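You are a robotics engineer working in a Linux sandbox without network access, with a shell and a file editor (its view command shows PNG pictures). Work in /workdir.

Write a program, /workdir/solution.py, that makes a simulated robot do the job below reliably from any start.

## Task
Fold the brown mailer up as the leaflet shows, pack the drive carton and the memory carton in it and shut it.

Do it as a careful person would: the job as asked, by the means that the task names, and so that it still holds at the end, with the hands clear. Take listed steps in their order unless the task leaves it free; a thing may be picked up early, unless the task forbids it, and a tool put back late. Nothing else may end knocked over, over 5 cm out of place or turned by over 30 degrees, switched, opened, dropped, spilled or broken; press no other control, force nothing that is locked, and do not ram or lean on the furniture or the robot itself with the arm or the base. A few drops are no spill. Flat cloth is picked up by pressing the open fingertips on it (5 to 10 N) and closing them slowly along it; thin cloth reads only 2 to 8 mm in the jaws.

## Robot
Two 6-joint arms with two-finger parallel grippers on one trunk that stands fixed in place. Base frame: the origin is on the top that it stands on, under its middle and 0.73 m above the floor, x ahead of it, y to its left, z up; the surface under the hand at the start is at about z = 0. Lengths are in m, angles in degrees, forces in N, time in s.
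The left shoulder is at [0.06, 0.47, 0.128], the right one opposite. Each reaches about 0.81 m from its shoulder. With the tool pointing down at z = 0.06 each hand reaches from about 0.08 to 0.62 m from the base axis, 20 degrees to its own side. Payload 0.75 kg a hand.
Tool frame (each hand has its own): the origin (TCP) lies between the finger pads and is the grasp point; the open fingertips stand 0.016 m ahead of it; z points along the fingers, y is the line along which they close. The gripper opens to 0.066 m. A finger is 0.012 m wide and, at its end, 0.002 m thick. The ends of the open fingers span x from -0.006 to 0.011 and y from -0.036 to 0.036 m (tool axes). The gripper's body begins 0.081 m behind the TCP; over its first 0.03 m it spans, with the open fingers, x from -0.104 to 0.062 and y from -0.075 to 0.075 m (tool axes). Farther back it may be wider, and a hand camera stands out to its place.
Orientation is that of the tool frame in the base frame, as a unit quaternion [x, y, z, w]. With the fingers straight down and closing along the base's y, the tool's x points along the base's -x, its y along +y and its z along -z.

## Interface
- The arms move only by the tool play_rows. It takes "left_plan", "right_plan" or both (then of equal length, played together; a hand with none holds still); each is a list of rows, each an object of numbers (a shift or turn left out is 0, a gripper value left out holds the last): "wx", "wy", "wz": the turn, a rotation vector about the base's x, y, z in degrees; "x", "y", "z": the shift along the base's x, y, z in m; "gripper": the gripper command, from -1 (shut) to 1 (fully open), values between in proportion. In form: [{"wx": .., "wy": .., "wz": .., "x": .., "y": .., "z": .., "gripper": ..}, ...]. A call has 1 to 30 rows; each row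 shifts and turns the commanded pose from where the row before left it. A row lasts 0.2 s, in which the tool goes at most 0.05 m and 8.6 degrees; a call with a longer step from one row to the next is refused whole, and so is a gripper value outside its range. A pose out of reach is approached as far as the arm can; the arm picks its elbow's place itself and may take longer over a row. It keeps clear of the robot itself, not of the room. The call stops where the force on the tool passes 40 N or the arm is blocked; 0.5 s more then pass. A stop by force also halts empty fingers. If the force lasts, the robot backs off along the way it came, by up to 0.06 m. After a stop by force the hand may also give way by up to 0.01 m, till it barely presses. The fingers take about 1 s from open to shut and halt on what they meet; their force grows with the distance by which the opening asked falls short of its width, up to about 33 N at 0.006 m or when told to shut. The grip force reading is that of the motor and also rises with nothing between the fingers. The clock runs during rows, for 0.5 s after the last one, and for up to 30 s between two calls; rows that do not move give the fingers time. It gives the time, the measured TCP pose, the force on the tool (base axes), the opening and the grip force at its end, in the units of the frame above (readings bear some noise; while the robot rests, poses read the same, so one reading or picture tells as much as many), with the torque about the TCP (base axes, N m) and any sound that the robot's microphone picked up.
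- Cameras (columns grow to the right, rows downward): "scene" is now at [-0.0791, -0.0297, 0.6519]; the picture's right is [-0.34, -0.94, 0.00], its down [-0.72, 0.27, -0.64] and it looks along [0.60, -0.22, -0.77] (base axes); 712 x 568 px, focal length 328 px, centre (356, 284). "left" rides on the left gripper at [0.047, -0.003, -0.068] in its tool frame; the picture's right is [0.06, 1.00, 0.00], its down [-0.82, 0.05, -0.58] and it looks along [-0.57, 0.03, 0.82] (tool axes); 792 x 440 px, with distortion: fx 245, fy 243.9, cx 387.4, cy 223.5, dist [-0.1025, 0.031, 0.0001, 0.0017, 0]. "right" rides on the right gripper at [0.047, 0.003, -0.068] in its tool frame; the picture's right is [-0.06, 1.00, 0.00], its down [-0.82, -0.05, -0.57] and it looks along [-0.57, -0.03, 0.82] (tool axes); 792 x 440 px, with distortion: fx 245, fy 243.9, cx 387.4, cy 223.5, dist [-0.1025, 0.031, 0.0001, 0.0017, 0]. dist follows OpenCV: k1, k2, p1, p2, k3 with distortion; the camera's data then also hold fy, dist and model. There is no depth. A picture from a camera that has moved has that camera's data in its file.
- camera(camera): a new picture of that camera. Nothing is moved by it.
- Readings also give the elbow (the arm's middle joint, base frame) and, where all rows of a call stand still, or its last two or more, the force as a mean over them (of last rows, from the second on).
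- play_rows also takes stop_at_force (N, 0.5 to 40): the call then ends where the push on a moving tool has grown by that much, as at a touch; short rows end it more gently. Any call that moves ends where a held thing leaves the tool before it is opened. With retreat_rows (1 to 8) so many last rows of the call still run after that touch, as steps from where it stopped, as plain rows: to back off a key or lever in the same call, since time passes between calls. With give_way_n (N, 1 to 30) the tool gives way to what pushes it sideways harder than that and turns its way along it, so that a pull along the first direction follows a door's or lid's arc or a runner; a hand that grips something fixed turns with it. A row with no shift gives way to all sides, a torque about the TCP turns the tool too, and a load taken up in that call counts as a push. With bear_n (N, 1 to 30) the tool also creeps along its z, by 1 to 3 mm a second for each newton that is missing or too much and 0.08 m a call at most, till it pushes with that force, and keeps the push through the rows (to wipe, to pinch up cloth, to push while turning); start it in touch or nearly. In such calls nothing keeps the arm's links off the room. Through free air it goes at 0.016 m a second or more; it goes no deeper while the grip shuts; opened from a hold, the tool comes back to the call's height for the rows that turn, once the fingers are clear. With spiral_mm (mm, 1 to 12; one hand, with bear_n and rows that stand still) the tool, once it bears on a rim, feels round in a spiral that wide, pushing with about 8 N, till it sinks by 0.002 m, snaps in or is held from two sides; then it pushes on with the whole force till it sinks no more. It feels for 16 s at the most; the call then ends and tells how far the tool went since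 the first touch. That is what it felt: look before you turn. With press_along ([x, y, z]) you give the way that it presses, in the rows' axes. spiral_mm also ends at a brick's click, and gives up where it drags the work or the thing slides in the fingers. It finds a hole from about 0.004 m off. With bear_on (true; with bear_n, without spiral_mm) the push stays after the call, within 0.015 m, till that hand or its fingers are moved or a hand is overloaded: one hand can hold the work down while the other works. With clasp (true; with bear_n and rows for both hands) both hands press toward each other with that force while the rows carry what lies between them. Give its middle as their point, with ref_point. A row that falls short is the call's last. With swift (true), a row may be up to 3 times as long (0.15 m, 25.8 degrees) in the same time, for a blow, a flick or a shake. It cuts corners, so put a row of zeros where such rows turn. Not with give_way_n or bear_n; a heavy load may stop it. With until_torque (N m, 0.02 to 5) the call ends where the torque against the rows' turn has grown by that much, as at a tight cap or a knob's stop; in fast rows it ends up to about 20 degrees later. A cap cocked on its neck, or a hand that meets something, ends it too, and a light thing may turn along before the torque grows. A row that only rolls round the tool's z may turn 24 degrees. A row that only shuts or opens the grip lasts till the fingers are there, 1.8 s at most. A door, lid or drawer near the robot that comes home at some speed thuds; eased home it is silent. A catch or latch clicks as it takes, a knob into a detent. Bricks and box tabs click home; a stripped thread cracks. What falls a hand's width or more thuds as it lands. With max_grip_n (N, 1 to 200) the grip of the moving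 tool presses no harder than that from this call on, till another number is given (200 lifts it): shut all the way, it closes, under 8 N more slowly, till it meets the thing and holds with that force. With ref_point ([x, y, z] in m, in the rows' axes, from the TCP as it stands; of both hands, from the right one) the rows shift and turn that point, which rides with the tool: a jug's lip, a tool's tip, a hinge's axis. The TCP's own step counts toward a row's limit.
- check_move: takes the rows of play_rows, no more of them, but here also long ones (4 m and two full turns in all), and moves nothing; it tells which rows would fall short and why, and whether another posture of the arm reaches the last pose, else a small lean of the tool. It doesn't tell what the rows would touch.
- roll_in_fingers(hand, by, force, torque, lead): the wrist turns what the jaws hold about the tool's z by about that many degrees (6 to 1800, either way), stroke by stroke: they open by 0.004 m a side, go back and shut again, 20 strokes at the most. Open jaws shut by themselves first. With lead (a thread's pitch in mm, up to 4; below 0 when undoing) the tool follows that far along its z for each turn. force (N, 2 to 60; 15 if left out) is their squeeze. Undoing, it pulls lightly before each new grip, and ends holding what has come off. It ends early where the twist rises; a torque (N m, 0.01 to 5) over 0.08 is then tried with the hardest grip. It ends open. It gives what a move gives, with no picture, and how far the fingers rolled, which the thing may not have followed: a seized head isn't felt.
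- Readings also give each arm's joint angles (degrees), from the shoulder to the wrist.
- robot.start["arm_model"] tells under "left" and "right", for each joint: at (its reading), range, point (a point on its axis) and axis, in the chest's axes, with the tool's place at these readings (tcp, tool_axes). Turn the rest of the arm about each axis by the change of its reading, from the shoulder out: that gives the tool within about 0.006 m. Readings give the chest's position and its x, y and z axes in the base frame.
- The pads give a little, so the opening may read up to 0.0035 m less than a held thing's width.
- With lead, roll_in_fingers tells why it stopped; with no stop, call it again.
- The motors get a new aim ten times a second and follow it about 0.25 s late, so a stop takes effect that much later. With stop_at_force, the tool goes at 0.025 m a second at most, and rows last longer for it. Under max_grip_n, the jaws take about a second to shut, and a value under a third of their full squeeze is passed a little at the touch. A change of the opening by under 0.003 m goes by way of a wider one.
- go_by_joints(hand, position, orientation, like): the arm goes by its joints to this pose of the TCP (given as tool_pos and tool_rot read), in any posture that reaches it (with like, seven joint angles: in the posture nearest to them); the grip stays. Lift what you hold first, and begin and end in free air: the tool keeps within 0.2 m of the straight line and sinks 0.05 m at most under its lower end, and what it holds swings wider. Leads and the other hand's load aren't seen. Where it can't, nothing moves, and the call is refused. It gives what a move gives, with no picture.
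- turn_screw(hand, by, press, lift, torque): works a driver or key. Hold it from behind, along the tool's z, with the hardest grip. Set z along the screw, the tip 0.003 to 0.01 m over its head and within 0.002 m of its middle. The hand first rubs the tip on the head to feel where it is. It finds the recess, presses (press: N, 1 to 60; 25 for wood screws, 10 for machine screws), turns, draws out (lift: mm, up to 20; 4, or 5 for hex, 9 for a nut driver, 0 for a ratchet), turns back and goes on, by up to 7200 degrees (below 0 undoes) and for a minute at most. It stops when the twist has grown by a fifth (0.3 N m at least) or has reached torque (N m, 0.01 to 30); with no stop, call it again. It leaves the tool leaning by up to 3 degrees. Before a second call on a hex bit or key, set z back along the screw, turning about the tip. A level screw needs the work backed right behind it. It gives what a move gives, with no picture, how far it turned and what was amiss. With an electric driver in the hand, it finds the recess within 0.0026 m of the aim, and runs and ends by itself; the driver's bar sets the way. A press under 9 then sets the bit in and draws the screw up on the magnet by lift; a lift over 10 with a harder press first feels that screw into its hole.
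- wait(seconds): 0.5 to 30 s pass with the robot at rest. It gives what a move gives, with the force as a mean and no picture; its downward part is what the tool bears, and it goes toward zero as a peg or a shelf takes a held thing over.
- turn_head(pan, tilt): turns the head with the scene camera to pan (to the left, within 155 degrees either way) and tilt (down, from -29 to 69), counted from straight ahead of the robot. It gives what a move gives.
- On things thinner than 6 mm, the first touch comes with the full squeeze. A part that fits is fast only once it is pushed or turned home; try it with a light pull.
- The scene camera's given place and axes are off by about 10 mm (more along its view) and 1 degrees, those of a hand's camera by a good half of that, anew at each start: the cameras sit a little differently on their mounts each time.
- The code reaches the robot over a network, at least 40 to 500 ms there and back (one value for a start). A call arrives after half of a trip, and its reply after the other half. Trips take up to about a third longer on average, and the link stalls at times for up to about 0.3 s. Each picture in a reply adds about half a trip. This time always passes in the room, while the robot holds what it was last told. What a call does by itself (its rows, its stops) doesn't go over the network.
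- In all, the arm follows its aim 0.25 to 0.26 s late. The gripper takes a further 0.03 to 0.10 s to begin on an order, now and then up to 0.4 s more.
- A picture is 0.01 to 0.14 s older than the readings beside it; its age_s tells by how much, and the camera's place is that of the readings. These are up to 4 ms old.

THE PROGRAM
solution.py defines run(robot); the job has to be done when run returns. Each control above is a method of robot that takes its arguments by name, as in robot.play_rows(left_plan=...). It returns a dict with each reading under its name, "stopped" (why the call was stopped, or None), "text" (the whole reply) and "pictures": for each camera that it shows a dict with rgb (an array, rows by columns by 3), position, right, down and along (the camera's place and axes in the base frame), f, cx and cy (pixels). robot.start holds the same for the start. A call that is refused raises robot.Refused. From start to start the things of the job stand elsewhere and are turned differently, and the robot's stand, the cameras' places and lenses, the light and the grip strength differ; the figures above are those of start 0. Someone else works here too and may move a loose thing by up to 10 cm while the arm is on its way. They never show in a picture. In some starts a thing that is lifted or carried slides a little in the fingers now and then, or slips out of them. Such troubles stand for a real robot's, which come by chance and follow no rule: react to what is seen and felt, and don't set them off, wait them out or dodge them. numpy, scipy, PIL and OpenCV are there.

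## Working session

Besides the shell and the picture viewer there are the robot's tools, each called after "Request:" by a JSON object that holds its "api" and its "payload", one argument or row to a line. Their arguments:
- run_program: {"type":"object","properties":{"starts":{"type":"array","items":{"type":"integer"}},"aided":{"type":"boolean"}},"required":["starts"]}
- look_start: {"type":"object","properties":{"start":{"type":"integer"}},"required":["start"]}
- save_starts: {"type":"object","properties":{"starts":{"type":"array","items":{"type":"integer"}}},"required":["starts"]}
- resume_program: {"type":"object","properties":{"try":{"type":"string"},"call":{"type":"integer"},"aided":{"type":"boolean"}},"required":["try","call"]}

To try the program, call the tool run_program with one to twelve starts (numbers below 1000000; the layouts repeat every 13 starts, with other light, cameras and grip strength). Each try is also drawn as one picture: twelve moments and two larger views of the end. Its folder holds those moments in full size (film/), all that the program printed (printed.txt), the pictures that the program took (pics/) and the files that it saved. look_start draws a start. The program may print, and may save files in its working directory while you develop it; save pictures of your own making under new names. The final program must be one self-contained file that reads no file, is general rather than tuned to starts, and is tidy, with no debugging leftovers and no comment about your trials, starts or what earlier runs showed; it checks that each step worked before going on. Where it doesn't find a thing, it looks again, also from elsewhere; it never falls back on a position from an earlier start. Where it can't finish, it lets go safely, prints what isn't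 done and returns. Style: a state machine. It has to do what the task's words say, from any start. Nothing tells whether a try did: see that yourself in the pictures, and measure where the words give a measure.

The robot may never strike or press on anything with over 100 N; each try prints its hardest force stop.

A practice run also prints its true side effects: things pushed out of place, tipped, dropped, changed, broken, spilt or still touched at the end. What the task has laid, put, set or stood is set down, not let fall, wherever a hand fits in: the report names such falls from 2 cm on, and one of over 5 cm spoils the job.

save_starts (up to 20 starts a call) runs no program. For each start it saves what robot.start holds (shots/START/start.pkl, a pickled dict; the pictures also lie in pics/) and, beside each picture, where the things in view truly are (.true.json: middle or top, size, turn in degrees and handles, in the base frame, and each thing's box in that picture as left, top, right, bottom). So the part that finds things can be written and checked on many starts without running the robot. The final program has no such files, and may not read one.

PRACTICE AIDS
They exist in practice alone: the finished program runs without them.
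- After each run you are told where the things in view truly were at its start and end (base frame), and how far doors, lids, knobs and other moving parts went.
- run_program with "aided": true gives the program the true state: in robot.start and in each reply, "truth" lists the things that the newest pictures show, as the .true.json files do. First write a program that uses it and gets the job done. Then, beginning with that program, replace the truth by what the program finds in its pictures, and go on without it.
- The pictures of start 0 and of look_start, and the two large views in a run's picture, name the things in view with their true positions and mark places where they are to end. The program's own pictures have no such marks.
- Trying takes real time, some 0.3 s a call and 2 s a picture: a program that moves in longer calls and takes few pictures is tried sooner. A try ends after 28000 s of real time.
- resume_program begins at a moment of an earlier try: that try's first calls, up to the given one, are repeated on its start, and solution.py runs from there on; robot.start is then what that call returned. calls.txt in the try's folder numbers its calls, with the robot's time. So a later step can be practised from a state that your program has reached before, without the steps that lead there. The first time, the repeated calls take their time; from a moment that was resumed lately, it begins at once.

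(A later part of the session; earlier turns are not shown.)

```bash
cd /workdir && cat src/core.py src/blank.py
```

```text
"""Folds a flat mailer into a box, packs two cartons in it and shuts it, with two arms."""
import re
from collections import Counter, namedtuple
from functools import lru_cache
from itertools import dropwhile, product

import cv2
import numpy as np
from scipy.fft import fft2, ifft2, next_fast_len
from scipy.ndimage import map_coordinates
from scipy.optimize import least_squares
from scipy.spatial.transform import Rotation

HANDS = ("left", "right")
X, Y, Z = np.eye(3)


class Failed(Exception):
    """A step did not do what it should."""


# ---------------------------------------------------------------- poses (4 x 4 matrices)

def spin(vector):
    """Rotation matrix of a rotation vector in radians."""
    return cv2.Rodrigues(np.asarray(vector, float))[0]


def spin_of(matrix):
    return Rotation.from_matrix(matrix).as_rotvec()


def pose(position=(0, 0, 0), rotation=np.eye(3)):
    result = np.eye(4)
    result[:3, :3], result[:3, 3] = rotation, position
    return result


def turn(axis, degrees, point=(0, 0, 0)):
    """Turn about an axis through a point."""
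    rotation = spin(np.radians(degrees) * np.asarray(axis, float))
    return pose(point - rotation @ point, rotation)


def apply(frame, points):
    return np.asarray(points, float) @ frame[:3, :3].T + frame[:3, 3]


def yaw_of(frame):
    return np.degrees(np.arctan2(frame[1, 0], frame[0, 0]))


def on_table(x, y, yaw):
    return pose((x, y, 0)) @ turn(Z, yaw)


def cos_sin(degrees):
    return np.cos(np.radians(degrees)), np.sin(np.radians(degrees))


def pointing(heading, dip, roll=0):
    """Hand turned to a heading and dipped below level; without roll its jaws close level."""
    level = np.array([[0, 0, 1], [0, 1, 0], [-1, 0, 0]])
    return (turn(Z, heading) @ turn(Y, dip) @ turn(X, roll))[:3, :3] @ level


def between(a, b, share, point):
    """Pose on the way from a to b, along which the given tool point runs straight."""
    rotation = spin(share * spin_of(b[:3, :3] @ a[:3, :3].T)) @ a[:3, :3]
    return pose(apply(a, point) * (1 - share) + apply(b, point) * share - rotation @ point, rotation)


# ---------------------------------------------------------------- arms

TIP = np.array([0.003, 0, 0.016])
OPEN = 0.066


def jaws(opening):
    """The gripper command for an opening."""
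    return float(np.clip(2 * opening / OPEN - 1, -1, 1))


class Arm:
    """Kinematics of one arm, with the errors of its readings and the lag of its soft joints."""
    JOINTS = [0, 1, 3, 4, 5, 6]
    FRICTION = np.radians([0.15, 0.8, 0.65, 0.25, 0.3, 0.15])

    def __init__(self, hand, start):
        model, self.hand = start["arm_model"][hand], hand
        chest = pose(start["chest position"], np.transpose(start["chest axes"]))
        axes = np.array(model["axis"], float)[self.JOINTS] @ chest[:3, :3].T
        self.axes = axes / np.linalg.norm(axes, axis=1)[:, None]
        self.points = apply(chest, np.array(model["point"])[self.JOINTS])
        self.zero = np.radians(model["at"])[self.JOINTS]
        self.range = np.radians(np.add(model["range"], [1, -1]))[self.JOINTS]
        self.rest = chest @ pose(model["tcp"], Rotation.from_matrix(np.transpose(model["tool_axes"])).as_matrix())
        self.offset = np.zeros(6)       # true joint angles less the read ones
        self.lag = np.zeros(6)          # read joint angles less the commanded ones, friction aside
        self.sense = np.zeros(6)        # the way each joint last turned
        self.read(start)
        self.command = self.reading
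        self.aim = self.joints

    def chain(self, joints):
        """Tool pose and Jacobian."""
        frame, axes, points = np.eye(4), [], []
        for axis, point, angle in zip(self.axes, self.points, joints - self.zero):
            axes.append(frame[:3, :3] @ axis)
            points.append(apply(frame, point))
            frame = frame @ turn(axis, np.degrees(angle), point)
        frame = frame @ self.rest
        return frame, np.c_[np.cross(axes, frame[:3, 3] - points), axes].T

    def solve(self, goal, joints):
        """Joint angles near the given ones that bring the tool to the goal."""
        for _ in range(30):
            frame, jacobian = self.chain(joints)
            error = np.r_[goal[:3, 3] - frame[:3, 3], spin_of(goal[:3, :3] @ frame[:3, :3].T)]
            if np.abs(error).max() < 2e-5:
                break
            step = np.linalg.solve(jacobian.T @ jacobian + 1e-5 * np.eye(6), jacobian.T @ error)
            joints = np.clip(joints + step / max(1, np.abs(step).max() / 0.4), *self.range.T)
        return joints

    def read(self, reply):
        hand = self.hand
        self.reading = pose(reply[hand + "_tool_pos"], Rotation.from_quat(reply[hand + "_tool_rot"]).as_matrix())
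        self.read_joints = self.solve(self.reading, np.radians(reply[hand + "_joint angles"])[self.JOINTS])
        self.opening = reply[hand + "_opening"]
        self.force = np.array(reply[hand + "_wrist_force"])

    @property
    def joints(self):
        return self.read_joints + self.offset

    @property
    def tool(self):
        return self.chain(self.joints)[0]

    @property
    def goal(self):
        return self.chain(self.aim)[0]

    def swing_to(self, goal):
        """The most that one of the big joints has to turn, in degrees: their drag reads as a force on the tool."""
        return np.degrees(np.abs(self.solve(goal, self.aim) - self.aim)[:3].max())

    def learn_lag(self):
        """Take the present shortfall of a free hand as the lag to be made up for."""
        commanded = self.solve(self.command, self.read_joints)
        self.lag = self.read_joints - commanded + self.FRICTION * self.sense
        self.aim = self.joints

    def row_to(self, goal, haste):
        """The next row of a plan: it leads the goal by the lag and the friction."""
        joints = self.solve(goal, self.aim)
        self.sense = np.clip(self.sense + np.clip((joints - self.aim) / np.radians(0.12), -haste, haste), -1, 1)
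        self.aim = joints
        command = self.chain(np.clip(joints - self.offset - self.lag + self.FRICTION * self.sense, *self.range.T))[0]
        shift = command[:3, 3] - self.command[:3, 3]
        twist = np.degrees(spin_of(command[:3, :3] @ self.command[:3, :3].T))
        shift /= max(1, np.linalg.norm(shift) / 0.049)
        twist /= max(1, np.linalg.norm(twist) / 8.5)
        self.command = pose(self.command[:3, 3] + shift, spin(np.radians(twist)) @ self.command[:3, :3])
        return dict(zip(("x", "y", "z", "wx", "wy", "wz"), map(float, np.r_[shift, twist])))


class Rig:
    """Both arms, moved in true coordinates."""

    def __init__(self, robot):
        self.robot = robot
        self.arms = {hand: Arm(hand, robot.start) for hand in HANDS}
        self.clicks = 0
        self.touching = set()

    def settle(self):
        """Commands each hand to where it is read, so that the commanded poses are known."""
        for hand, arm in self.arms.items():
            self.call("go_by_joints", hand=hand, position=arm.command[:3, 3].tolist(),
                      orientation=Rotation.from_matrix(arm.command[:3, :3]).as_quat().tolist(),
                      like=np.insert(np.degrees(arm.read_joints), 2, 0).tolist())

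    def call(self, name, **arguments):
        reply = getattr(self.robot, name)(**arguments)
        if "left_tool_pos" in reply:
            self.clicks += " ".join(re.findall(r"heard:.*", reply["text"])).count("click")
            for arm in self.arms.values():
                arm.read(reply)
        return reply

    def plan(self, paths, speed, grip, hold):
        """Rows that lead the hands through their poses in step, and the pose that each row is bound for."""
        last = {hand: self.arms[hand].goal for hand in paths}
        plans, bound = {hand: [] for hand in {*paths, *grip}}, []
        opening = {hand: self.arms[hand].opening for hand in grip}
        for index in range(max(map(len, paths.values()), default=0)):
            goals = {hand: path[min(index, len(path) - 1)] for hand, path in paths.items()}
            shift = max(np.linalg.norm(apply(goals[hand], TIP) - apply(last[hand], TIP)) for hand in paths)
            twist = max(np.linalg.norm(spin_of(goals[hand][:3, :3] @ last[hand][:3, :3].T)) for hand in paths)
            swing = max(self.arms[hand].swing_to(goals[hand]) for hand in paths)
            count = int(max(shift / (0.2 * speed), np.degrees(twist) / min(6.5, 2 + 40 * speed), swing / (2 + 12 * speed))) + 1
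            for step in range(1, count + 1):
                bound.append(index)
                for hand in paths:
                    goal = between(last[hand], goals[hand], step / count, TIP)
                    plans[hand].append(self.arms[hand].row_to(goal, haste=40 * speed))
                    if isinstance(grip.get(hand), list):
                        opening[hand] += (grip[hand][min(index, len(grip[hand]) - 1)] - opening[hand]) / (count + 1 - step)
                        plans[hand][-1]["gripper"] = jaws(opening[hand])
            last = goals
        bound += [bound[-1] if bound else 0] * max(hold, not bound)
        for hand, plan in plans.items():
            plan += [{"x": 0.0} for _ in range(len(bound) - len(plan))]
            if hand in grip and not isinstance(grip[hand], list):
                plan[0]["gripper"] = jaws(grip[hand])
        return plans, bound

    def move(self, paths, speed=0.15, grip=None, free=True, hold=0, again=14, **options):
        """Leads the hands through their lists of poses, and goes on after a stop, a few times. A hand that was
        held up goes on more slowly and a little higher; one that met something at its goal stays there."""
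        grip = grip or {}
        paths = {hand: list(path) if isinstance(path, list) else [path] for hand, path in paths.items()}
        for hand in paths:
            if free is True or hand in (free or ()):
                self.arms[hand].learn_lag()
        plans, bound = self.plan(paths, speed, grip, hold)
        for first in range(0, len(bound), 30):
            rows = {hand + "_plan": plan[first:first + 30] for hand, plan in plans.items()}
            reply = self.call("play_rows", **rows, **options)
            stopped = reply["stopped"] or "".join(re.findall(r".* hand out of reach.*", reply["text"]))
            if not stopped:
                continue
            waiting = {hand: [arm.goal] for hand, arm in self.arms.items() if hand not in paths}
            for arm in self.arms.values():
                arm.command, arm.aim = arm.reading, arm.joints
            row = re.search(r"row (\d+)", stopped)
            pressed = {hand for hand in HANDS if f"{hand} hand" in stopped and "held thing" not in stopped}
            again -= 5 if pressed else 1
            if again < 0 or not row:
                raise Failed("a hand does not get where it should: " + stopped.split(" (the readings")[0])
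            index = bound[min(first + int(row[1]), len(bound)) - 1]
            paths = {**waiting, **{hand: path[min(index, len(path) - 1):] for hand, path in paths.items()}}
            self.touching = {hand for hand in pressed if len(paths[hand]) == 1 and self.miss(hand, paths[hand][0]) < 0.016}
            for hand in pressed:
                paths[hand] = [self.arms[hand].goal] if hand in self.touching else [pose(0.003 * Z) @ goal for goal in paths[hand]]
            grip = {hand: value[min(index, len(value) - 1):] if isinstance(value, list) else value for hand, value in grip.items()}
            return self.move(paths, speed * (0.7 if pressed else 1), grip, False, hold, again, **options)

    def miss(self, hand, goal):
        return np.linalg.norm(apply(goal, TIP) - apply(self.arms[hand].tool, TIP))

    def place(self, paths, tolerance=0.0015, **options):
        """Moves free hands, then corrects them until they stand where they should or touch something."""
        self.touching = set()
        self.move(paths, **options)
        goals = {hand: path[-1] if isinstance(path, list) else path for hand, path in paths.items()}
        for _ in range(3):
            goals = {hand: goal for hand, goal in goals.items() if hand not in self.touching and self.miss(hand, goal) > tolerance}
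            if goals:
                self.move(goals)


# ---------------------------------------------------------------- the mailer
# Box frame: origin under the middle of the floor, x toward the front wall, y to the left.
# Its measures are in mm and degrees. A side is +1 (left) or -1 (right).

def panels():
    """Each panel of the flat blank: the panel it hangs on, its crease's axis and place, and its
    outline, which runs from one end of that crease round to the other."""
    def mirrored(half):
        return half + [(x, -y) for x, y in reversed(half)]

    table = {
        "floor": (None, X, (0, 0), mirrored([(-59, 98), (59, 98)])),
        "front": ("floor", -Y, (59, 0), mirrored([(59, 95), (122, 95)])),
        "back": ("floor", Y, (-59, 0), mirrored([(-59, 95), (-122, 95)])),
        "lid": ("back", Y, (-122, 0), mirrored([(-122, 86.8), (-236.3, 86.8)])),
        "flap": ("lid", Y, (-236.3, 0), mirrored([(-236.3, 82), (-276, 82), (-289, 77), (-294, 64)])),
    }
    ear = [(61, 95), (61, 149), (105, 149), (120, 124), (120, 95)]
    wing = [(-123, 86.8), (-132, 111), (-147, 127), (-168, 141), (-212, 141), (-230, 86.8)]
    for side in (1, -1):
        for name, parent, crease, outline in (
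                ("front ear", "front", 95, ear),
                ("back ear", "back", 95, [(-x, y) for x, y in ear]),
                ("wing", "lid", 86.8, wing),
                ("outer", "floor", 98, [(-59, 98), (-59, 161), (59, 161), (59, 98)]),
                ("top", ("outer", side), 161, [(-57, 161), (-57, 168), (57, 168), (57, 161)]),
                ("inner", ("top", side), 168, [(-56, 168), (-54, 231), (54, 231), (56, 168)])):
            table[name, side] = (parent, side * X, (0, side * crease), [(x, side * y) for x, y in outline])
    return table


PANELS = panels()
CREASES = [name for name in PANELS if name != "floor"]
HALF = 1.5      # half the card's thickness


def folded(name, angles):
    """Carries a panel from the flat blank to where the creases' angles put it."""
    parent, axis, crease, _ = PANELS[name]
    own = turn(axis, angles.get(name, 0), np.array([*crease, HALF]) / 1000)
    return own if parent is None else folded(parent, angles) @ own


def box_of(shape):
    """The box frame of a shape: a dict with the creases' angles, the place (x, y, yaw) that the floor
    would have if it lay on the table, and how it is tipped (tilt, roll, lift) about its back crease."""
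    crease = np.array([-59, 0, HALF]) / 1000
    return (on_table(shape["x"] / 1000, shape["y"] / 1000, shape["yaw"]) @ pose((0, 0, shape.get("lift", 0) / 1000))
            @ turn(X, shape.get("roll", 0), crease) @ turn(-Y, shape.get("tilt", 0), crease))


def frames_of(shape):
    """Where each panel of a shape is, in the base frame."""
    frames = {"floor": box_of(shape)}
    for name in CREASES:
        parent, axis, crease, _ = PANELS[name]
        frames[name] = frames[parent] @ turn(axis, shape.get(name, 0), np.array([*crease, HALF]) / 1000)
    return np.array(list(frames.values()))


def pieces():
    """The blank's cut edges and creases in short pieces: panel, middle, direction, way out of the panel."""
    rows = []
    for index, (name, (_, _, _, outline)) in enumerate(PANELS.items()):
        corners = np.array(outline, float)
        children = [PANELS[child][3] for child in CREASES if PANELS[child][0] == name]
        for number, (a, b) in enumerate(zip(corners, np.roll(corners, -1, axis=0))):
            length = np.linalg.norm(b - a)
            along = (b - a) / length
            out = np.array([along[1], -along[0]])
            out *= np.sign(out @ (a - corners.mean(0)))
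            own_crease = number == len(corners) - 1 and name != "floor"
            if length < 10 or any(abs((child[0] - a) @ out) + abs((child[-1] - a) @ out) < 1 for child in children):
                continue
            count = round(length / 11)
            rows += [(index, [*(a + (b - a) * (step + 0.5) / count), HALF], [*along, 0], [*out, 0], own_crease)
                     for step in range(count)]
    panel, middle, along, out, crease = map(np.array, zip(*rows))
    return panel, middle / 1000, along, out, crease


PIECE_PANEL, PIECE_MIDDLE, PIECE_ALONG, PIECE_OUT, PIECE_IS_CREASE = pieces()


def edges_seen(shape, eye):
    """The pieces that an eye sees of a shape, and where each shows on its panel."""
    frames = frames_of(shape)
    eyes = np.einsum("pji,pj->pi", frames[:, :3, :3], eye - frames[:, :3, 3])
    sight = eyes[PIECE_PANEL] - PIECE_MIDDLE
    on_face = PIECE_IS_CREASE | ((sight * PIECE_OUT).sum(1) < 0)
    spots = PIECE_MIDDLE + np.outer(on_face * np.sign(sight[:, 2]), Z) * HALF / 1000
    points = np.einsum("nij,nj->ni", frames[PIECE_PANEL, :3, :3], spots) + frames[PIECE_PANEL, :3, 3]
    seen = np.ones(len(points), bool)
    for index, (frame, local_eye, panel) in enumerate(zip(frames, eyes, PANELS.values())):
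        local = (points - frame[:3, 3]) @ frame[:3, :3]
        share = (HALF / 1000 - local[:, 2]) / (local_eye[2] - local[:, 2] + 1e-9)
        hit = (local + share[:, None] * (local_eye - local))[:, :2] * 1000
        corners = np.array(panel[3], float)
        sides = np.roll(corners, -1, axis=0) - corners
        inward = sides[:, 0] * (hit[:, None, 1] - corners[:, 1]) - sides[:, 1] * (hit[:, None, 0] - corners[:, 0])
        inside = (inward > 0).all(1) | (inward < 0).all(1)
        behind = (share * np.linalg.norm(local_eye - local, axis=1) > 0.003) & (share < 1)
        seen &= ~(inside & behind & (PIECE_PANEL != index))
    return np.flatnonzero(seen), spots[seen]
```

```bash
cd /workdir && cat src/see.py; cat src/dev.py
```

```text
# ---------------------------------------------------------------- seeing

WAYS = 12       # so many directions of edges are told apart
SHELF = 0.004   # the height of what a carton lies on, be it the tray or the mailer's floor


@lru_cache(maxsize=None)
def edge_filters(size, width):
    """Spectra of filters, one for each direction: the real part answers to a line, the other to a step."""
    v, u = np.meshgrid(*(np.fft.fftfreq(count, width / count) for count in size), indexing="ij")
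    filters = []
    for angle in np.arange(WAYS) * np.pi / WAYS:
        along, across = u * np.cos(angle) + v * np.sin(angle), v * np.cos(angle) - u * np.sin(angle)
        bell = np.exp(-np.minimum(across ** 2 / 2 + along ** 2 / 12, 50))
        step, line = bell * np.sin(1.6 * across), bell * np.cos(1.6 * across)
        step -= 0.5 * bell * across * (step * across).sum() / (bell * across ** 2).sum()
        line -= bell * line.sum() / bell.sum()
        filters.append(fft2(np.complex64(line / np.abs(line).sum() + 1j * step / np.abs(step).sum())))
    return filters


def camera_of(picture):
    axes = np.c_[picture["right"], picture["down"], picture["along"]]
    return pose(picture["position"], Rotation.from_matrix(axes).as_matrix())


class View:
    """A picture, with maps of how well an edge of card in each direction would explain each pixel."""

    def __init__(self, picture):
        self.picture, self.rgb = picture, picture["rgb"]
        self.given = self.camera = camera_of(picture)
        logs = np.log(self.rgb.astype(np.float32) + 6)
        light, warmth = (logs[..., 0] + logs[..., 1]) / 2, logs[..., 0] - logs[..., 2]
        soft_light, soft_warmth = cv2.GaussianBlur(light, (0, 0), 1), cv2.GaussianBlur(warmth, (0, 0), 1)
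        warm = soft_warmth > 0.55 * np.percentile(soft_warmth, 85)
        dark = soft_light < np.median(light[warm]) - np.where(warm, 1.1, 0.55)
        hidden = cv2.dilate(cv2.morphologyEx(np.uint8(dark), cv2.MORPH_OPEN, np.ones((3, 3))), np.ones((9, 9))) > 0
        bare = cv2.dilate(np.uint8(warm), np.ones((3, 3))) == 0
        lit = warm & (soft_light > np.median(light[warm]) - 0.3)
        self.brown = ~lit & (soft_warmth > np.median(soft_warmth[lit]) + 0.08)      # the card's outer face
        width = 1.7 if "dist" in picture else 1.2
        size = tuple(next_fast_len(count) for count in light.shape)
        light, warmth = fft2(light, size), fft2(warmth, size)
        energy = np.array([np.sqrt(np.abs(ifft2(light * fine)) ** 2 + ifft2(warmth * coarse).imag ** 2)
                           for fine, coarse in zip(edge_filters(size, width), edge_filters(size, 1.7 * width))])
        energy = energy[:, :warm.shape[0], :warm.shape[1]]
        self.hidden = np.pad(hidden[5:-5, 5:-5], 5, constant_values=True)
        usual = np.median(energy[:, ::3, ::3][:, (warm & ~self.hidden)[::3, ::3]])
        self.energy = np.uint8(np.minimum(energy * (8 / usual * ~(self.hidden | bare)).astype(np.float32), 255))
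        self.maps = {}

    def worth(self, blur):
        """Log odds of an edge within so many pixels, in 64ths and from -2 on."""
        if blur not in self.maps:
            odds = np.uint8(128 + 64 * np.log(np.clip(np.arange(256) / (16 + 0.8 * blur), 0.6, 4)))
            layers = [cv2.LUT(cv2.dilate(layer, np.ones((blur // 2 * 2 + 1,) * 2)), odds) for layer in self.energy]
            self.maps[blur] = np.array([cv2.GaussianBlur(np.where(self.hidden, np.uint8(128), layer), (0, 0), 0.5 + 0.6 * blur)
                                        for layer in layers])
        return self.maps[blur]

    def project(self, points):
        """Pixels of points given in the camera's frame."""
        picture = self.picture
        depth = np.maximum(points[..., 2], 1e-3)
        x, y = points[..., 0] / depth, points[..., 1] / depth
        if "dist" in picture:
            k1, k2, p1, p2 = map(float, picture["dist"][:4])
            square = x * x + y * y
            radial = 1 + k1 * square + k2 * square ** 2
            x, y = (x * radial + 2 * p1 * x * y + p2 * (square + 2 * x * x),
                    y * radial + 2 * p2 * x * y + p1 * (square + 2 * y * y))
        return np.stack([picture["f"] * x + picture["cx"], picture.get("fy", picture["f"]) * y + picture["cy"]], -1)

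    def on_level(self, pixels, height):
        """Where on a level plane the pixels lie; far away for those above the horizon."""
        picture = self.picture
        lens = np.array([[picture["f"], 0, picture["cx"]], [0, picture.get("fy", picture["f"]), picture["cy"]], [0, 0, 1]])
        rays = cv2.undistortPoints(pixels[:, None], lens, np.array(picture.get("dist", np.zeros(5)), float))[:, 0]
        rays = np.c_[rays, np.ones(len(rays))] @ self.camera[:3, :3].T
        return self.camera[:2, 3] + rays[:, :2] * (height - self.camera[2, 3]) / np.minimum(rays[:, 2:], -1e-3)


class Sketch:
    """The edges that one view should show, and how they move with the unknowns."""

    def __init__(self, view, models, steps):
        """models: the shape and the camera's pose as they stand, then after a step in each unknown."""
        self.view = view
        shape, camera = models[0]
        seen, spots = edges_seen(shape, camera[:3, 3])

        def in_camera(frames, camera, spots):
            frames = (np.linalg.inv(camera) @ frames)[PIECE_PANEL[seen]]
            return np.einsum("nij,nj->ni", frames[:, :3, :3], spots) + frames[:, :3, 3]

        frames = frames_of(shape)
        points = in_camera(frames, camera, spots)
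        pixels = view.project(points)
        along = view.project(in_camera(frames, camera, spots + 0.005 * PIECE_ALONG[seen])) - pixels
        length = np.linalg.norm(along, axis=1)
        size = np.array(view.rgb.shape[1::-1])
        keep = (points[:, 2] > 0.03) & (length > 0.8) & (np.abs(pixels - size / 2) < size / 2 + 30).all(1)
        moved = [in_camera(frames if other is shape else frames_of(other), eye, spots) for other, eye in models[1:]]
        self.slopes = np.float32((np.reshape(moved, (len(moved), len(points), 3)) - points)[:, keep] / steps)
        self.points, self.panels = np.float32(points[keep]), PIECE_PANEL[seen][keep]
        along = along[keep] / length[keep, None]
        self.across = along[:, ::-1] * [-1, 1]
        self.ways = np.round(np.arctan2(along[:, 1], along[:, 0]) / np.pi * WAYS).astype(int) % WAYS
        beside, ahead = (np.abs(pixels[keep] @ way.T - (pixels[keep] * way).sum(1)) for way in (self.across, along))
        self.shares = 1 / np.float32((beside < 2.5) & (ahead < 1.1 * length[keep]) & (np.abs(along @ along.T) > 0.95)).sum(1)

    def pixels(self, changes):
        return self.view.project(self.points + np.tensordot(np.float32(changes), self.slopes, 1))

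    def worth(self, changes, blur):
        """How well each piece fits the picture after each of the changes; pieces that coincide share their worth."""
        maps = self.view.worth(blur)
        u, v = np.moveaxis(np.clip(self.pixels(changes) + 0.5, 0, np.float32(maps.shape[:0:-1]) - 1).astype(int), -1, 0)
        return (maps[self.ways, v, u] / np.float32(64) - 2) * self.shares

    def nearest_edges(self, reach):
        """For each piece the strongest edge within reach, in pixels across it, and a weight for it."""
        offsets = np.arange(-reach - 1, reach + 1.1)
        spots = self.view.project(self.points)[:, None] + offsets[:, None] * self.across[:, None]
        profile = np.zeros(spots.shape[:2])
        for way in set(self.ways):
            u, v = np.moveaxis(spots[self.ways == way], -1, 0)
            profile[self.ways == way] = map_coordinates(self.view.energy[way], [v, u], float, order=1) / 8
        low, peak, high = profile[:, :-2], profile[:, 1:-1], profile[:, 2:]
        is_peak = (peak >= low) & (peak >= high) & (np.minimum(low, high) > 0)
        best = np.arange(len(peak)), (is_peak * np.minimum(peak, 8) / (1 + (offsets[1:-1] / reach) ** 2)).argmax(1)
        low, peak, high = low[best], peak[best], high[best]
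        shift = offsets[1:-1][best[1]] + 0.5 * (low - high) / np.minimum(low - 2 * peak + high, -1e-6)
        return shift * is_peak[best], is_peak[best] * np.clip((peak - 1.5) / 3, 0, 1)


def sketches(views, model, values):
    """model(values) gives the shape and the camera's pose for each view; values count standard deviations."""
    step = 0.02
    models = [model(values)] + [model(values + step * unit) for unit in np.eye(len(values))]
    return [Sketch(view, [each[index] for each in models], step) for index, view in enumerate(views)]


def linearised(misfits, values):
    """The misfits at some values, and how they grow with each."""
    here = misfits(values)
    return here, np.transpose([misfits(values + 0.1 * unit) - here for unit in np.eye(len(values))]) / 0.1


def no_misfits(_):
    return np.zeros(0)


def search(views, model, values, blurs, width=1.0, misfits=no_misfits, count=1500):
    """Evolves a crowd of guesses toward the values that fit the pictures best."""
    random = np.random.default_rng(0)
    scatter = width * np.eye(len(values))
    for blur in blurs:
        drawn, origin = sketches(views, model, values), values
        here, growth = linearised(misfits, values)
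        for _ in range(3):
            crowd = values + random.standard_normal((count, len(values))) @ scatter
            worth = sum(sketch.worth(crowd - origin, blur).sum(1) for sketch in drawn) - (crowd ** 2).sum(1)
            worth -= ((here + (crowd - origin) @ growth.T) ** 2).sum(1)
            best = crowd[np.argsort(-worth)[:count // 40]]
            weights = np.log(len(best) + 1) - np.log(np.arange(len(best)) + 1)
            values = weights @ best / weights.sum()
            spread = np.cov((best - values).T).reshape(scatter.shape)
            scatter = np.linalg.cholesky(0.75 * spread + 0.25 * scatter.T @ scatter).T
    return values


def refine(views, model, values, reaches=(3, 2, 2), misfits=no_misfits):
    """Draws the model onto the nearest edges."""
    for reach in reaches:
        slopes, shifts, weights = [], [], []
        for sketch in sketches(views, model, values):
            shift, weight = sketch.nearest_edges(reach)
            moves = sketch.pixels(0.1 * np.eye(len(values))) - sketch.view.project(sketch.points)
            slopes.append((moves * sketch.across).sum(2).T / 0.1)
            shifts.append(shift)
            weights.append(weight)
        slopes, shifts, weights = map(np.concatenate, (slopes, shifts, weights))
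        here, growth = linearised(misfits, values)
        change = np.zeros(len(values))
        for _ in range(8):
            trust = 0.5 * weights / (1 + ((shifts - slopes @ change) / (0.4 * reach)) ** 2)
            normal = slopes.T @ (trust[:, None] * slopes) + growth.T @ growth + np.eye(len(values))
            change = np.linalg.solve(normal, slopes.T @ (trust * shifts) - growth.T @ here - values)
        values = values + change
    return values


def evidence(views, shape, blur=0):
    """The log odds that the views show a shape."""
    return sum(Sketch(view, [(shape, view.camera)], 1).worth(np.zeros(0), blur).sum() for view in views)


def agreement(views, shape):
    """About 1 where the views show the shape, and near 0 where they do not."""
    drawn = [Sketch(view, [(shape, view.camera)], 1) for view in views]
    count = sum(sketch.shares[sketch.worth(np.zeros(0), 0) != 0].sum() for sketch in drawn)
    return evidence(views, shape) / max(count, 35)


def brown_cover(view, shape, name):
    """How many more pixels within a panel's outline have the colour of the card's outer face than not."""
    corners = np.array([(x, y, HALF) for x, y in PANELS[name][3]]) / 1000
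    pixels = view.project(apply(np.linalg.inv(view.camera) @ box_of(shape) @ folded(name, shape), corners))
    within = cv2.fillPoly(np.zeros(view.brown.shape, np.uint8), [np.int32(pixels.round())], 1) > 0
    return view.brown[within].sum() - (~view.brown & ~view.hidden)[within].sum()


def fit_shape(views, shape, spread, doubts=no_misfits):
    """The shape near the given one that fits the views, and a score for it. Spread tells how far each
    measure may be off; doubts gives a shape's misfits with what else is known, in standard deviations."""
    def varied(values):
        return {**shape, **{name: shape.get(name, 0) + value * spread[name] for name, value in zip(spread, values)}}

    def model(values):
        other = varied(values)
        return [(other, view.camera) for view in views]

    def misfits(values):
        return doubts(varied(values))

    start = least_squares(lambda values: np.r_[values, misfits(values)], np.zeros(len(spread)), ftol=0.01).x
    fits = [refine(views, model, values, misfits=misfits)
            for values in (start, search(views, model, start, (7, 4, 3, 2), 1.3, misfits), search(views, model, start, (3, 2), 0.7, misfits))]
    scores = [evidence(views, varied(values)) - (np.r_[values, misfits(values)] ** 2).sum() for values in fits]
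    return varied(fits[np.argmax(scores)]), max(scores)


def hunt_shape(views, shape, reach, swing):
    """The likeliest places of a shape anywhere within reach (mm) and swing (degrees) of the given one."""
    steps = np.arange(-reach, reach + 1, 7.0)
    shifts = np.array([(x, y) for x in steps for y in steps])
    found = []
    for yaw in shape["yaw"] + np.arange(-swing, swing + 1, 3.0):
        turned = {**shape, "yaw": yaw}
        models = [turned, {**turned, "x": shape["x"] + 1}, {**turned, "y": shape["y"] + 1}]
        worth = sum(Sketch(view, [(each, view.camera) for each in models], 1).worth(shifts, 3).sum(1) for view in views)
        x, y = shifts[worth.argmax()]
        found.append((worth.max(), {**turned, "x": shape["x"] + x, "y": shape["y"] + y}))
    return [each for _, each in sorted(found, key=lambda pair: -pair[0])[:3]]


def carton_patches(view, carton):
    """The pixels (u, v) of the largest patch in a carton's colour, with its white label and any glare on it.
    There is one patch for each idea of how bright these are, the strictest first."""
    hue, saturation, value = np.moveaxis(cv2.cvtColor(cv2.GaussianBlur(view.rgb, (0, 0), 0.7), cv2.COLOR_RGB2HSV), -1, 0)
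    tinted = np.abs(hue.astype(int) - carton.hue) < 20
    colour = cv2.medianBlur(np.uint8(tinted & (saturation > 95) & (value > 25)), 3)
    v, u = np.nonzero(colour)
    if not len(u):
        return
    near = np.linalg.norm(view.on_level(np.c_[u, v] + 0.0, 0) - [0.25, -0.1], axis=1) < 0.5
    for brightness, pale in ((1.1, 80), (0.95, 80), (0.8, 100), (0.8, 55), (0.55, 55)):
        white = (value > min(brightness * np.percentile(value, 85), 235)) & (tinted | (saturation < pale))
        _, patches = cv2.connectedComponents(cv2.morphologyEx(colour | white, cv2.MORPH_CLOSE, np.ones((5, 5))))
        counts = np.bincount(patches[v, u][near], minlength=1)
        if counts.max() > 40:
            yield np.argwhere(patches == counts.argmax())[:, ::-1] + 0.0


def fit_carton(view, carton, pixels):
    """How far (mm) the outline of a patch is from that of a carton lying flat, and that carton's x, y and yaw."""
< truncated lines 271-309 >
...[10, 70])))
    fingers = sorted(cv2.findContours(dark, cv2.RETR_EXTERNAL, cv2.CHAIN_APPROX_NONE)[0], key=cv2.contourArea)[-2:]
    if len(fingers) < 2:
        raise Failed("the fingertips do not show in the hand's pictures")
    corners = []
    for finger, inward in zip(sorted(fingers, key=lambda finger: finger[:, 0, 0].mean()), (1, -1)):
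        finger = finger[:, 0] + [800, 400]
        corners += [finger[np.argmax(finger @ [0.45 * inward, -1])], finger[np.argmax(finger @ [inward, 0.1])]]
    return (np.array(corners) + 0.5) / 4 - 0.5


class Eyes:
    """The three cameras, and what is known of their errors."""
    FINGERTIPS = np.array([(x, y, 0.016) for y in (-0.033, 0.033) for x in (0.008, -0.002)])

    def __init__(self, rig):
        self.rig = rig
        self.mounts = {hand: np.linalg.inv(arm.reading) @ camera_of(rig.robot.start["pictures"][hand])
                       for hand, arm in rig.arms.items()}
        self.errors = {name: np.eye(4) for name in ("scene", *HANDS)}

    def view(self, name):
        view = View(self.rig.call("camera", camera=name)["pictures"][name])
        view.name = name
        if name in HANDS:
            arm = self.rig.arms[name]
            view.joints = arm.solve(view.given @ np.linalg.inv(self.mounts[name]), arm.read_joints)
        view.camera = self.camera(view, {hand: arm.offset for hand, arm in self.rig.arms.items()}, self.errors)
        return view

    def camera(self, view, offsets, errors):
        if view.name not in HANDS:
            return view.given @ errors[view.name]
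        tool = self.rig.arms[view.name].chain(view.joints + offsets[view.name])[0]
        return tool @ self.mounts[view.name] @ errors[view.name]

    def calibrate(self, views, blank):
        """Finds the errors of joints and cameras from views of the flat blank, and gives its place."""
        def unpack(values):
            shape = {name: blank[name] + value * size for name, value, size in zip(("x", "y", "yaw"), values, (12, 12, 2))}
            offsets = {hand: np.radians(part * [1, 1, 1, 2, 2, 3.5]) for hand, part in zip(HANDS, values[3:15].reshape(2, 6))}
            errors = {name: nudge(part, size, size / 9) for name, part, size in zip(self.errors, values[15:].reshape(3, 6), (9, 5, 5))}
            return shape, offsets, errors

        def model(values):
            shape, offsets, errors = unpack(values)
            return [(shape, self.camera(view, offsets, errors)) for view in views]

        def fingertip_misses(values):
            errors = unpack(values)[2]
            return np.ravel([view.project(apply(np.linalg.inv(self.mounts[hand] @ errors[hand]), self.FINGERTIPS)) - pixels
                             for hand, (view, pixels) in fingertips.items()])

        def misses(values):
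            apart = [np.linalg.inv(found) @ np.linalg.inv(box_of(shape)) @ camera for found, (shape, camera) in zip(alone, model(values))]
            return np.r_[np.ravel([np.r_[each[:3, 3] / 0.002, spin_of(each[:3, :3]) / 0.007] for each in apart]),
                         fingertip_misses(values), values / 2]

        by_hand = {hand: [view for view in views if view.name == hand] for hand in HANDS}
        fingertips = {hand: (own[0], fingertip_corners(own)) for hand, own in by_hand.items()}
        alone = [np.linalg.inv(box_of(blank)) @ self.register(view, blank) for view in views]
        values = least_squares(misses, np.zeros(33), loss="cauchy", f_scale=2, ftol=1e-3).x
        values = refine(views, model, values, (5, 3, 2, 2), lambda values: 2.5 * fingertip_misses(values))
        shape, offsets, self.errors = unpack(values)
        for hand, arm in self.rig.arms.items():
            arm.offset = offsets[hand]
            arm.aim = arm.joints
        for view in views:
            view.camera = self.camera(view, offsets, self.errors)
        return shape

    @staticmethod
    def register(view, shape):
        """Where the camera must be for one view to show the shape."""
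        blurs, degrees = ((20, 12, 7, 4), 2.5) if view.name in HANDS else ((5, 3), 0.7)

        def model(values):
            return [(shape, view.camera @ nudge(values, 9, degrees))]

        values = refine([view], model, search([view], model, np.zeros(6), blurs))
        view.maps.clear()
        return model(values)[0][1]


# ---------------------------------------------------------------- DEV ONLY
import pickle, os, sys, glob, time, inspect, copy
np.set_printoptions(precision=1, suppress=True, linewidth=200)
LOG = open('log.txt', 'w'); DRY = 'dry' in os.getcwd(); VERBOSE = set(); FINE = {}; CAMS = []; HOOKS = {}
def log(*a): LOG.write(" ".join(map(str, a)) + "\n"); LOG.flush()
NAMES = {'front wall': 'front', 'back wall': 'back', 'lid': 'lid', 'tuck flap': 'flap'}
for w, sd in (('left', -1), ('right', 1)):
    for a, b in (('inner wall', 'inner'), ('wall top', 'top'), ('outer wall', 'outer'), ('front ear', 'front ear'), ('back ear', 'back ear'), ('lid wing', 'wing')): NAMES[w + ' ' + a] = (b, sd)
def short(k): return {'front': 'F', 'back': 'B', 'lid': 'Lid', 'flap': 'Flap'}.get(k, k) if isinstance(k, str) else 'rl'[k[1] > 0] + '.' + {'inner': 'in', 'outer': 'S', 'front ear': 'fe', 'back ear': 'be', 'wing': 'w'}.get(k[0], k[0])
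def true_shape(truth):
    d = {t['name']: t for t in truth}; s = {NAMES[n[13:]]: t['now'] for n, t in d.items() if n[13:] in NAMES}
    if 'brown mailer' in d:
        m = d['brown mailer']; yaw = m['yaw'] - 90; ax = [t['axis'] for n, t in d.items() if n[13:] in ('front wall', 'back wall', 'lid', 'tuck flap')]; s['roll'] = 0
        if ax: a = np.array(ax[0]) * np.sign(ax[0][1]); yaw = np.degrees(np.arctan2(-a[0], a[1])); s['roll'] = np.degrees(np.arcsin(a[2]))
        s.update(x=0, y=0, lift=0, yaw=yaw, tilt=m['tilt']); o = (np.array(m['centre']) - apply(box_of(s), (0, 0, .0015))) * 1e3; s.update(x=o[0], y=o[1], lift=o[2])
    return s
def where():
    f = [x for x in inspect.stack(0) if x.frame.f_locals.get('self').__class__.__name__ == 'DevJob' and x.lineno < DEV_LINE and x.function not in ('look', 'approach', 'carry', 'stroke', 'lean', 'tip', 'park', 'step', 'run')]
    return '%s+%d' % (f[0].function, f[0].lineno - f[0].frame.f_code.co_firstlineno) if f else '?'
DEV_LINE = inspect.currentframe().f_lineno
class DevRig(Rig):
    n = 0; grips = {}; truth = []; depth = 0; job = None; clock = 0
    def call(self, name, **a):
        w = where() if name == 'play_rows' and FINE and not DRY else ''
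        for key, (size, cams) in FINE.items():
            if w and re.fullmatch(key, w):
                plans = {k: v for k, v in a.items() if k.endswith('_plan')}; n = len(next(iter(plans.values())))
                for i in range(0, n, size):
                    r = self.call1(name, **{**a, **{k: v[i:i + size] for k, v in plans.items()}}); inv = np.linalg.inv(self.job.box); I = lambda v: str(np.round(v).astype(int))
                    out = [h[0].upper() + I(apply(inv @ m.tool, TIP) * 1e3) + 'F' + I(m.force @ self.job.box[:3, :3]) + 'o%.0f' % (m.opening * 1e3) for h, m in self.arms.items() if h + '_plan' in plans or h == self.job.holder]
                    for c in cams: self.call1('camera', camera=HAND[self.job.side] if c == 'w' else 'scene')
                    T = true_shape(self.truth); log(self.n, '  fine', w, i + size, *out, brief(T), *['%s=%.0f' % (short(k), T[k]) for k in CREASES if k in T and abs(T[k] - self.job.told.get(k, 0)) > 1.2]); self.job.told.update({k: v for k, v in T.items() if abs(v - self.job.told.get(k, 0)) > 1.2})
                    if r['stopped']: r['stopped'] = re.sub(r'row (\d+)', lambda m: 'row %d' % (int(m[1]) + i), r['stopped']); break
                return r
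        return self.call1(name, **a)
    def call1(self, name, **a):
        r = Rig.call(self, name, **a); self.n += 1; self.clock = r.get('clock', self.clock); self.grips = {h: r.get(h + '_grasp_force', self.grips.get(h, 0)) for h in HANDS}
        if name == 'camera' and r.get('truth'): self.truth = r['truth'] if a['camera'] == 'scene' else self.truth + r['truth']
        if name == 'camera' and r.get('truth') and self.job.state not in ('survey',) and 'left wall' not in self.job.to_do:
            T = true_shape(r['truth'])
            for t in r['truth']:
                if 'carton' in t['name'] and 'x' in T:
                    p = np.r_[apply(np.linalg.inv(box_of(T)), t['centre']) * 1e3, (t['yaw'] - T['yaw'] + 90) % 180 - 90, t['tilt']]
                    if abs(p[1]) < 90 and np.abs(p - self.job.told.get(t['name'], 0)).max() > 1.4: self.job.told[t['name']] = p; log(self.n, '   carton', t['name'][:3], p.round().astype(int))
        s = [l for l in r['text'].split('\n') if 'heard' in l or 'reach' in l or 'backed' in l]
        if r['stopped'] or s: log(self.n, '!!', where(), re.sub(r'\(the readings[^)]*\)|; the commanded pose is now the measured one', '', r['stopped'] or '')[:230], [l[:70] for l in s], *([np.array(r[h + '_wrist_force']) for h in HANDS] if r['stopped'] else []))
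        return r
    def move(self, paths, *a, **k):
        self.depth += 1
        try: r = Rig.move(self, paths, *a, **k)
        finally: self.depth -= 1
        if not self.depth: self.report({*paths, *(k.get('grip') or {})})
        return r
    def place(self, paths, *a, **k):
        self.depth += 1
        try: Rig.place(self, paths, *a, **k)
        finally: self.depth -= 1; self.report(paths)
    def report(self, hands):
        inv = np.linalg.inv(self.job.box); out = []
        for h in sorted({*hands, *([self.job.holder] if self.job.holder and self.job.state in VERBOSE else [])}):
            a = self.arms[h]; p = apply(inv @ a.tool, TIP) * 1e3; g = apply(inv @ a.goal, TIP) * 1e3; I = lambda v: str(np.round(v).astype(int))
            out += [h[0].upper() + I(p), 'e' + I(p - g), *(['r' + I(np.degrees(spin_of(a.tool[:3, :3] @ a.goal[:3, :3].T)) @ self.job.box[:3, :3])] if h == self.job.holder else []), 'F' + I(a.force @ self.job.box[:3, :3]), 'o%.1f' % (a.opening * 1e3) + ('/%.0f' % self.grips.get(h, 0) if .001 < a.opening < .012 else '')] + ([I(np.degrees(a.joints))] if DRY else [])
        log(self.n, 'mv', where(), *out)
        if self.job.state in VERBOSE and not DRY:
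            self.call('camera', camera='scene')
            for h in CAMS: self.call('camera', camera=h)
            T = true_shape(self.truth); log(self.n, '   true', brief(T), *['%s=%.0f' % (short(k), T[k]) for k in CREASES if k in T and abs(T[k] - self.job.told.get(k, 0)) > 1.5]); self.job.told.update(T)
def brief(s): return '(%.0f %.0f y%.1f t%.0f l%.0f r%.0f)' % tuple(s.get(k, 0) for k in ('x', 'y', 'yaw', 'tilt', 'lift', 'roll'))
_Rig = Rig
class DevJob(Job):
    state = ''; gauge = np.eye(4)
    def __init__(self, robot):
        Job.__init__(self, robot); self.rig.__class__ = DevRig; self.rig.job = self; self.told = {}
    def step(self, state):
        self.state = state; log(self.rig.n, '==', state, 'clock %.0f' % self.rig.clock); self.save()
        if state in HOOKS and not DRY: HOOKS[state](self)
        nxt = Job.step(self, state)
        if state == 'survey' and not DRY:
            T = true_shape(self.rig.truth); log('cal', *[np.degrees(a.offset) for a in self.arms.values()], brief(self.shape), brief(T))
            if 'x' in T: self.gauge = self.box @ np.linalg.inv(box_of({**T, 'lift': 0, 'tilt': 0, 'roll': 0}))
        if nxt in getattr(self, 'until', ()): self.state = nxt; self.save(); log(self.rig.n, '== until', nxt); return 'done'
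        return nxt
    def look(self, spread, expect=None, hands=(), scan=None, **k):
        if DRY:
            self.shape.update(expect or {}); self.fit = 1; self.views = [0, 0]
            for n in scan or {}:
                if n == EAR and n not in (expect or {}): self.shape[n] = 23
            return 0
        guess = {**self.shape, **(expect or {})}
        seen = []; view = Eyes.view.__get__(self.eyes); self.eyes.view = lambda n: (seen.append(view(n)), seen[-1])[1]
        try: return Job.look(self, spread, expect, hands, scan, **k)
        finally:
            del self.eyes.view; T = true_shape(self.rig.truth); S = self.shape; out = []
            if 'x' in T: e = np.linalg.inv(self.gauge @ box_of(T)) @ self.box; out = ['err', (apply(e, (0, 0, .03)) * 1e3 - [0, 0, 30]).round().astype(int), np.degrees(spin_of(e[:3, :3])).round().astype(int)]
            log(self.rig.n, 'look', where(), 'fit %.2f' % self.fit, brief(S), *out, *['%s=%s/%.0f' % (short(k), '%.0f' % T[k] if k in T else '?', S.get(k, 0)) for k in CREASES if k in (scan or {}) or k in T and (abs(T[k] - self.told.get(k, 0)) > 2.5 or k in spread and abs(T[k] - S.get(k, 0)) > 4)])
            self.told.update(T); pickle.dump(dict(holder=self.holder and (self.held_panel, self.grasp, self.arms[self.holder].tool), cameras=[v.camera for v in seen], guess=guess, spread=spread, scan=scan, hands=hands, shape=S, true=T, gauge=self.gauge, errors=self.eyes.errors, mounts=self.eyes.mounts, offsets={h: a.offset for h, a in self.arms.items()}, joints={h: a.read_joints for h, a in self.arms.items()}, where=where()), open('look_%03d.pkl' % self.rig.n, 'wb'))
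    def save(self):
        d = lambda o, *no: {k: v for k, v in o.__dict__.items() if k not in no}
        pickle.dump((d(self, 'rig', 'arms', 'eyes', 'until', 'views'), d(self.rig, 'robot', 'arms', 'job'), {h: d(a) for h, a in self.arms.items()}, d(self.eyes, 'rig')), open('ck_%s.pkl' % self.rig.n, 'wb'))
    @classmethod
    def load(cls, robot, run, tag):
        def make(c, d): o = c.__new__(c); o.__dict__.update(d); return o
        j, r, arms, e = pickle.load(open(glob.glob('/workdir/runs/%s/ck_%s.pkl' % (run, tag))[0], 'rb'))
        self = make(cls, j); self.rig = make(DevRig, r); self.rig.robot = robot; self.rig.job = self; self.arms = self.rig.arms = {h: make(Arm, a) for h, a in arms.items()}; self.eyes = make(Eyes, e); self.eyes.rig = self.rig
        return self
def weak(job): job.rig.move({}, grip={'left': job.arms['left'].opening}, max_grip_n=19)
def go(robot, run=None, tag=None, until=(), verbose=(), fine={}, cams=(), hooks={}):
    HOOKS.update(hooks); FINE.update(fine); CAMS.extend(cams)
    if not DRY and robot.start.get('clock', 0) > 0:
        def off(f):
            j, r, arms, e = pickle.load(open(f, 'rb'))
            return abs(r.get('clock', 0) - robot.start['clock']) / 3 + sum(np.linalg.norm(arms[h]['reading'][:3, 3] - robot.start[h + '_tool_pos']) for h in HANDS) * 1e3
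        f = min(sorted(glob.glob('/workdir/runs/%s*/ck_*.pkl' % (run or '')), reverse=True), key=off); run, tag = f.split('/')[-2], f.split('_')[-1][:-4]; log('resumed', run, tag, 'off %.1f' % off(f))
    VERBOSE.update(verbose); job = DevJob.load(robot, run, tag) if run else DevJob(robot); job.until = until
    try: job.run(job.state or 'survey')
    finally: log(job.rig.n, '== end clock %.0f' % job.rig.clock)
    return job
_print = print
def print(*a): log('PRINT', *a); _print(*a)
```

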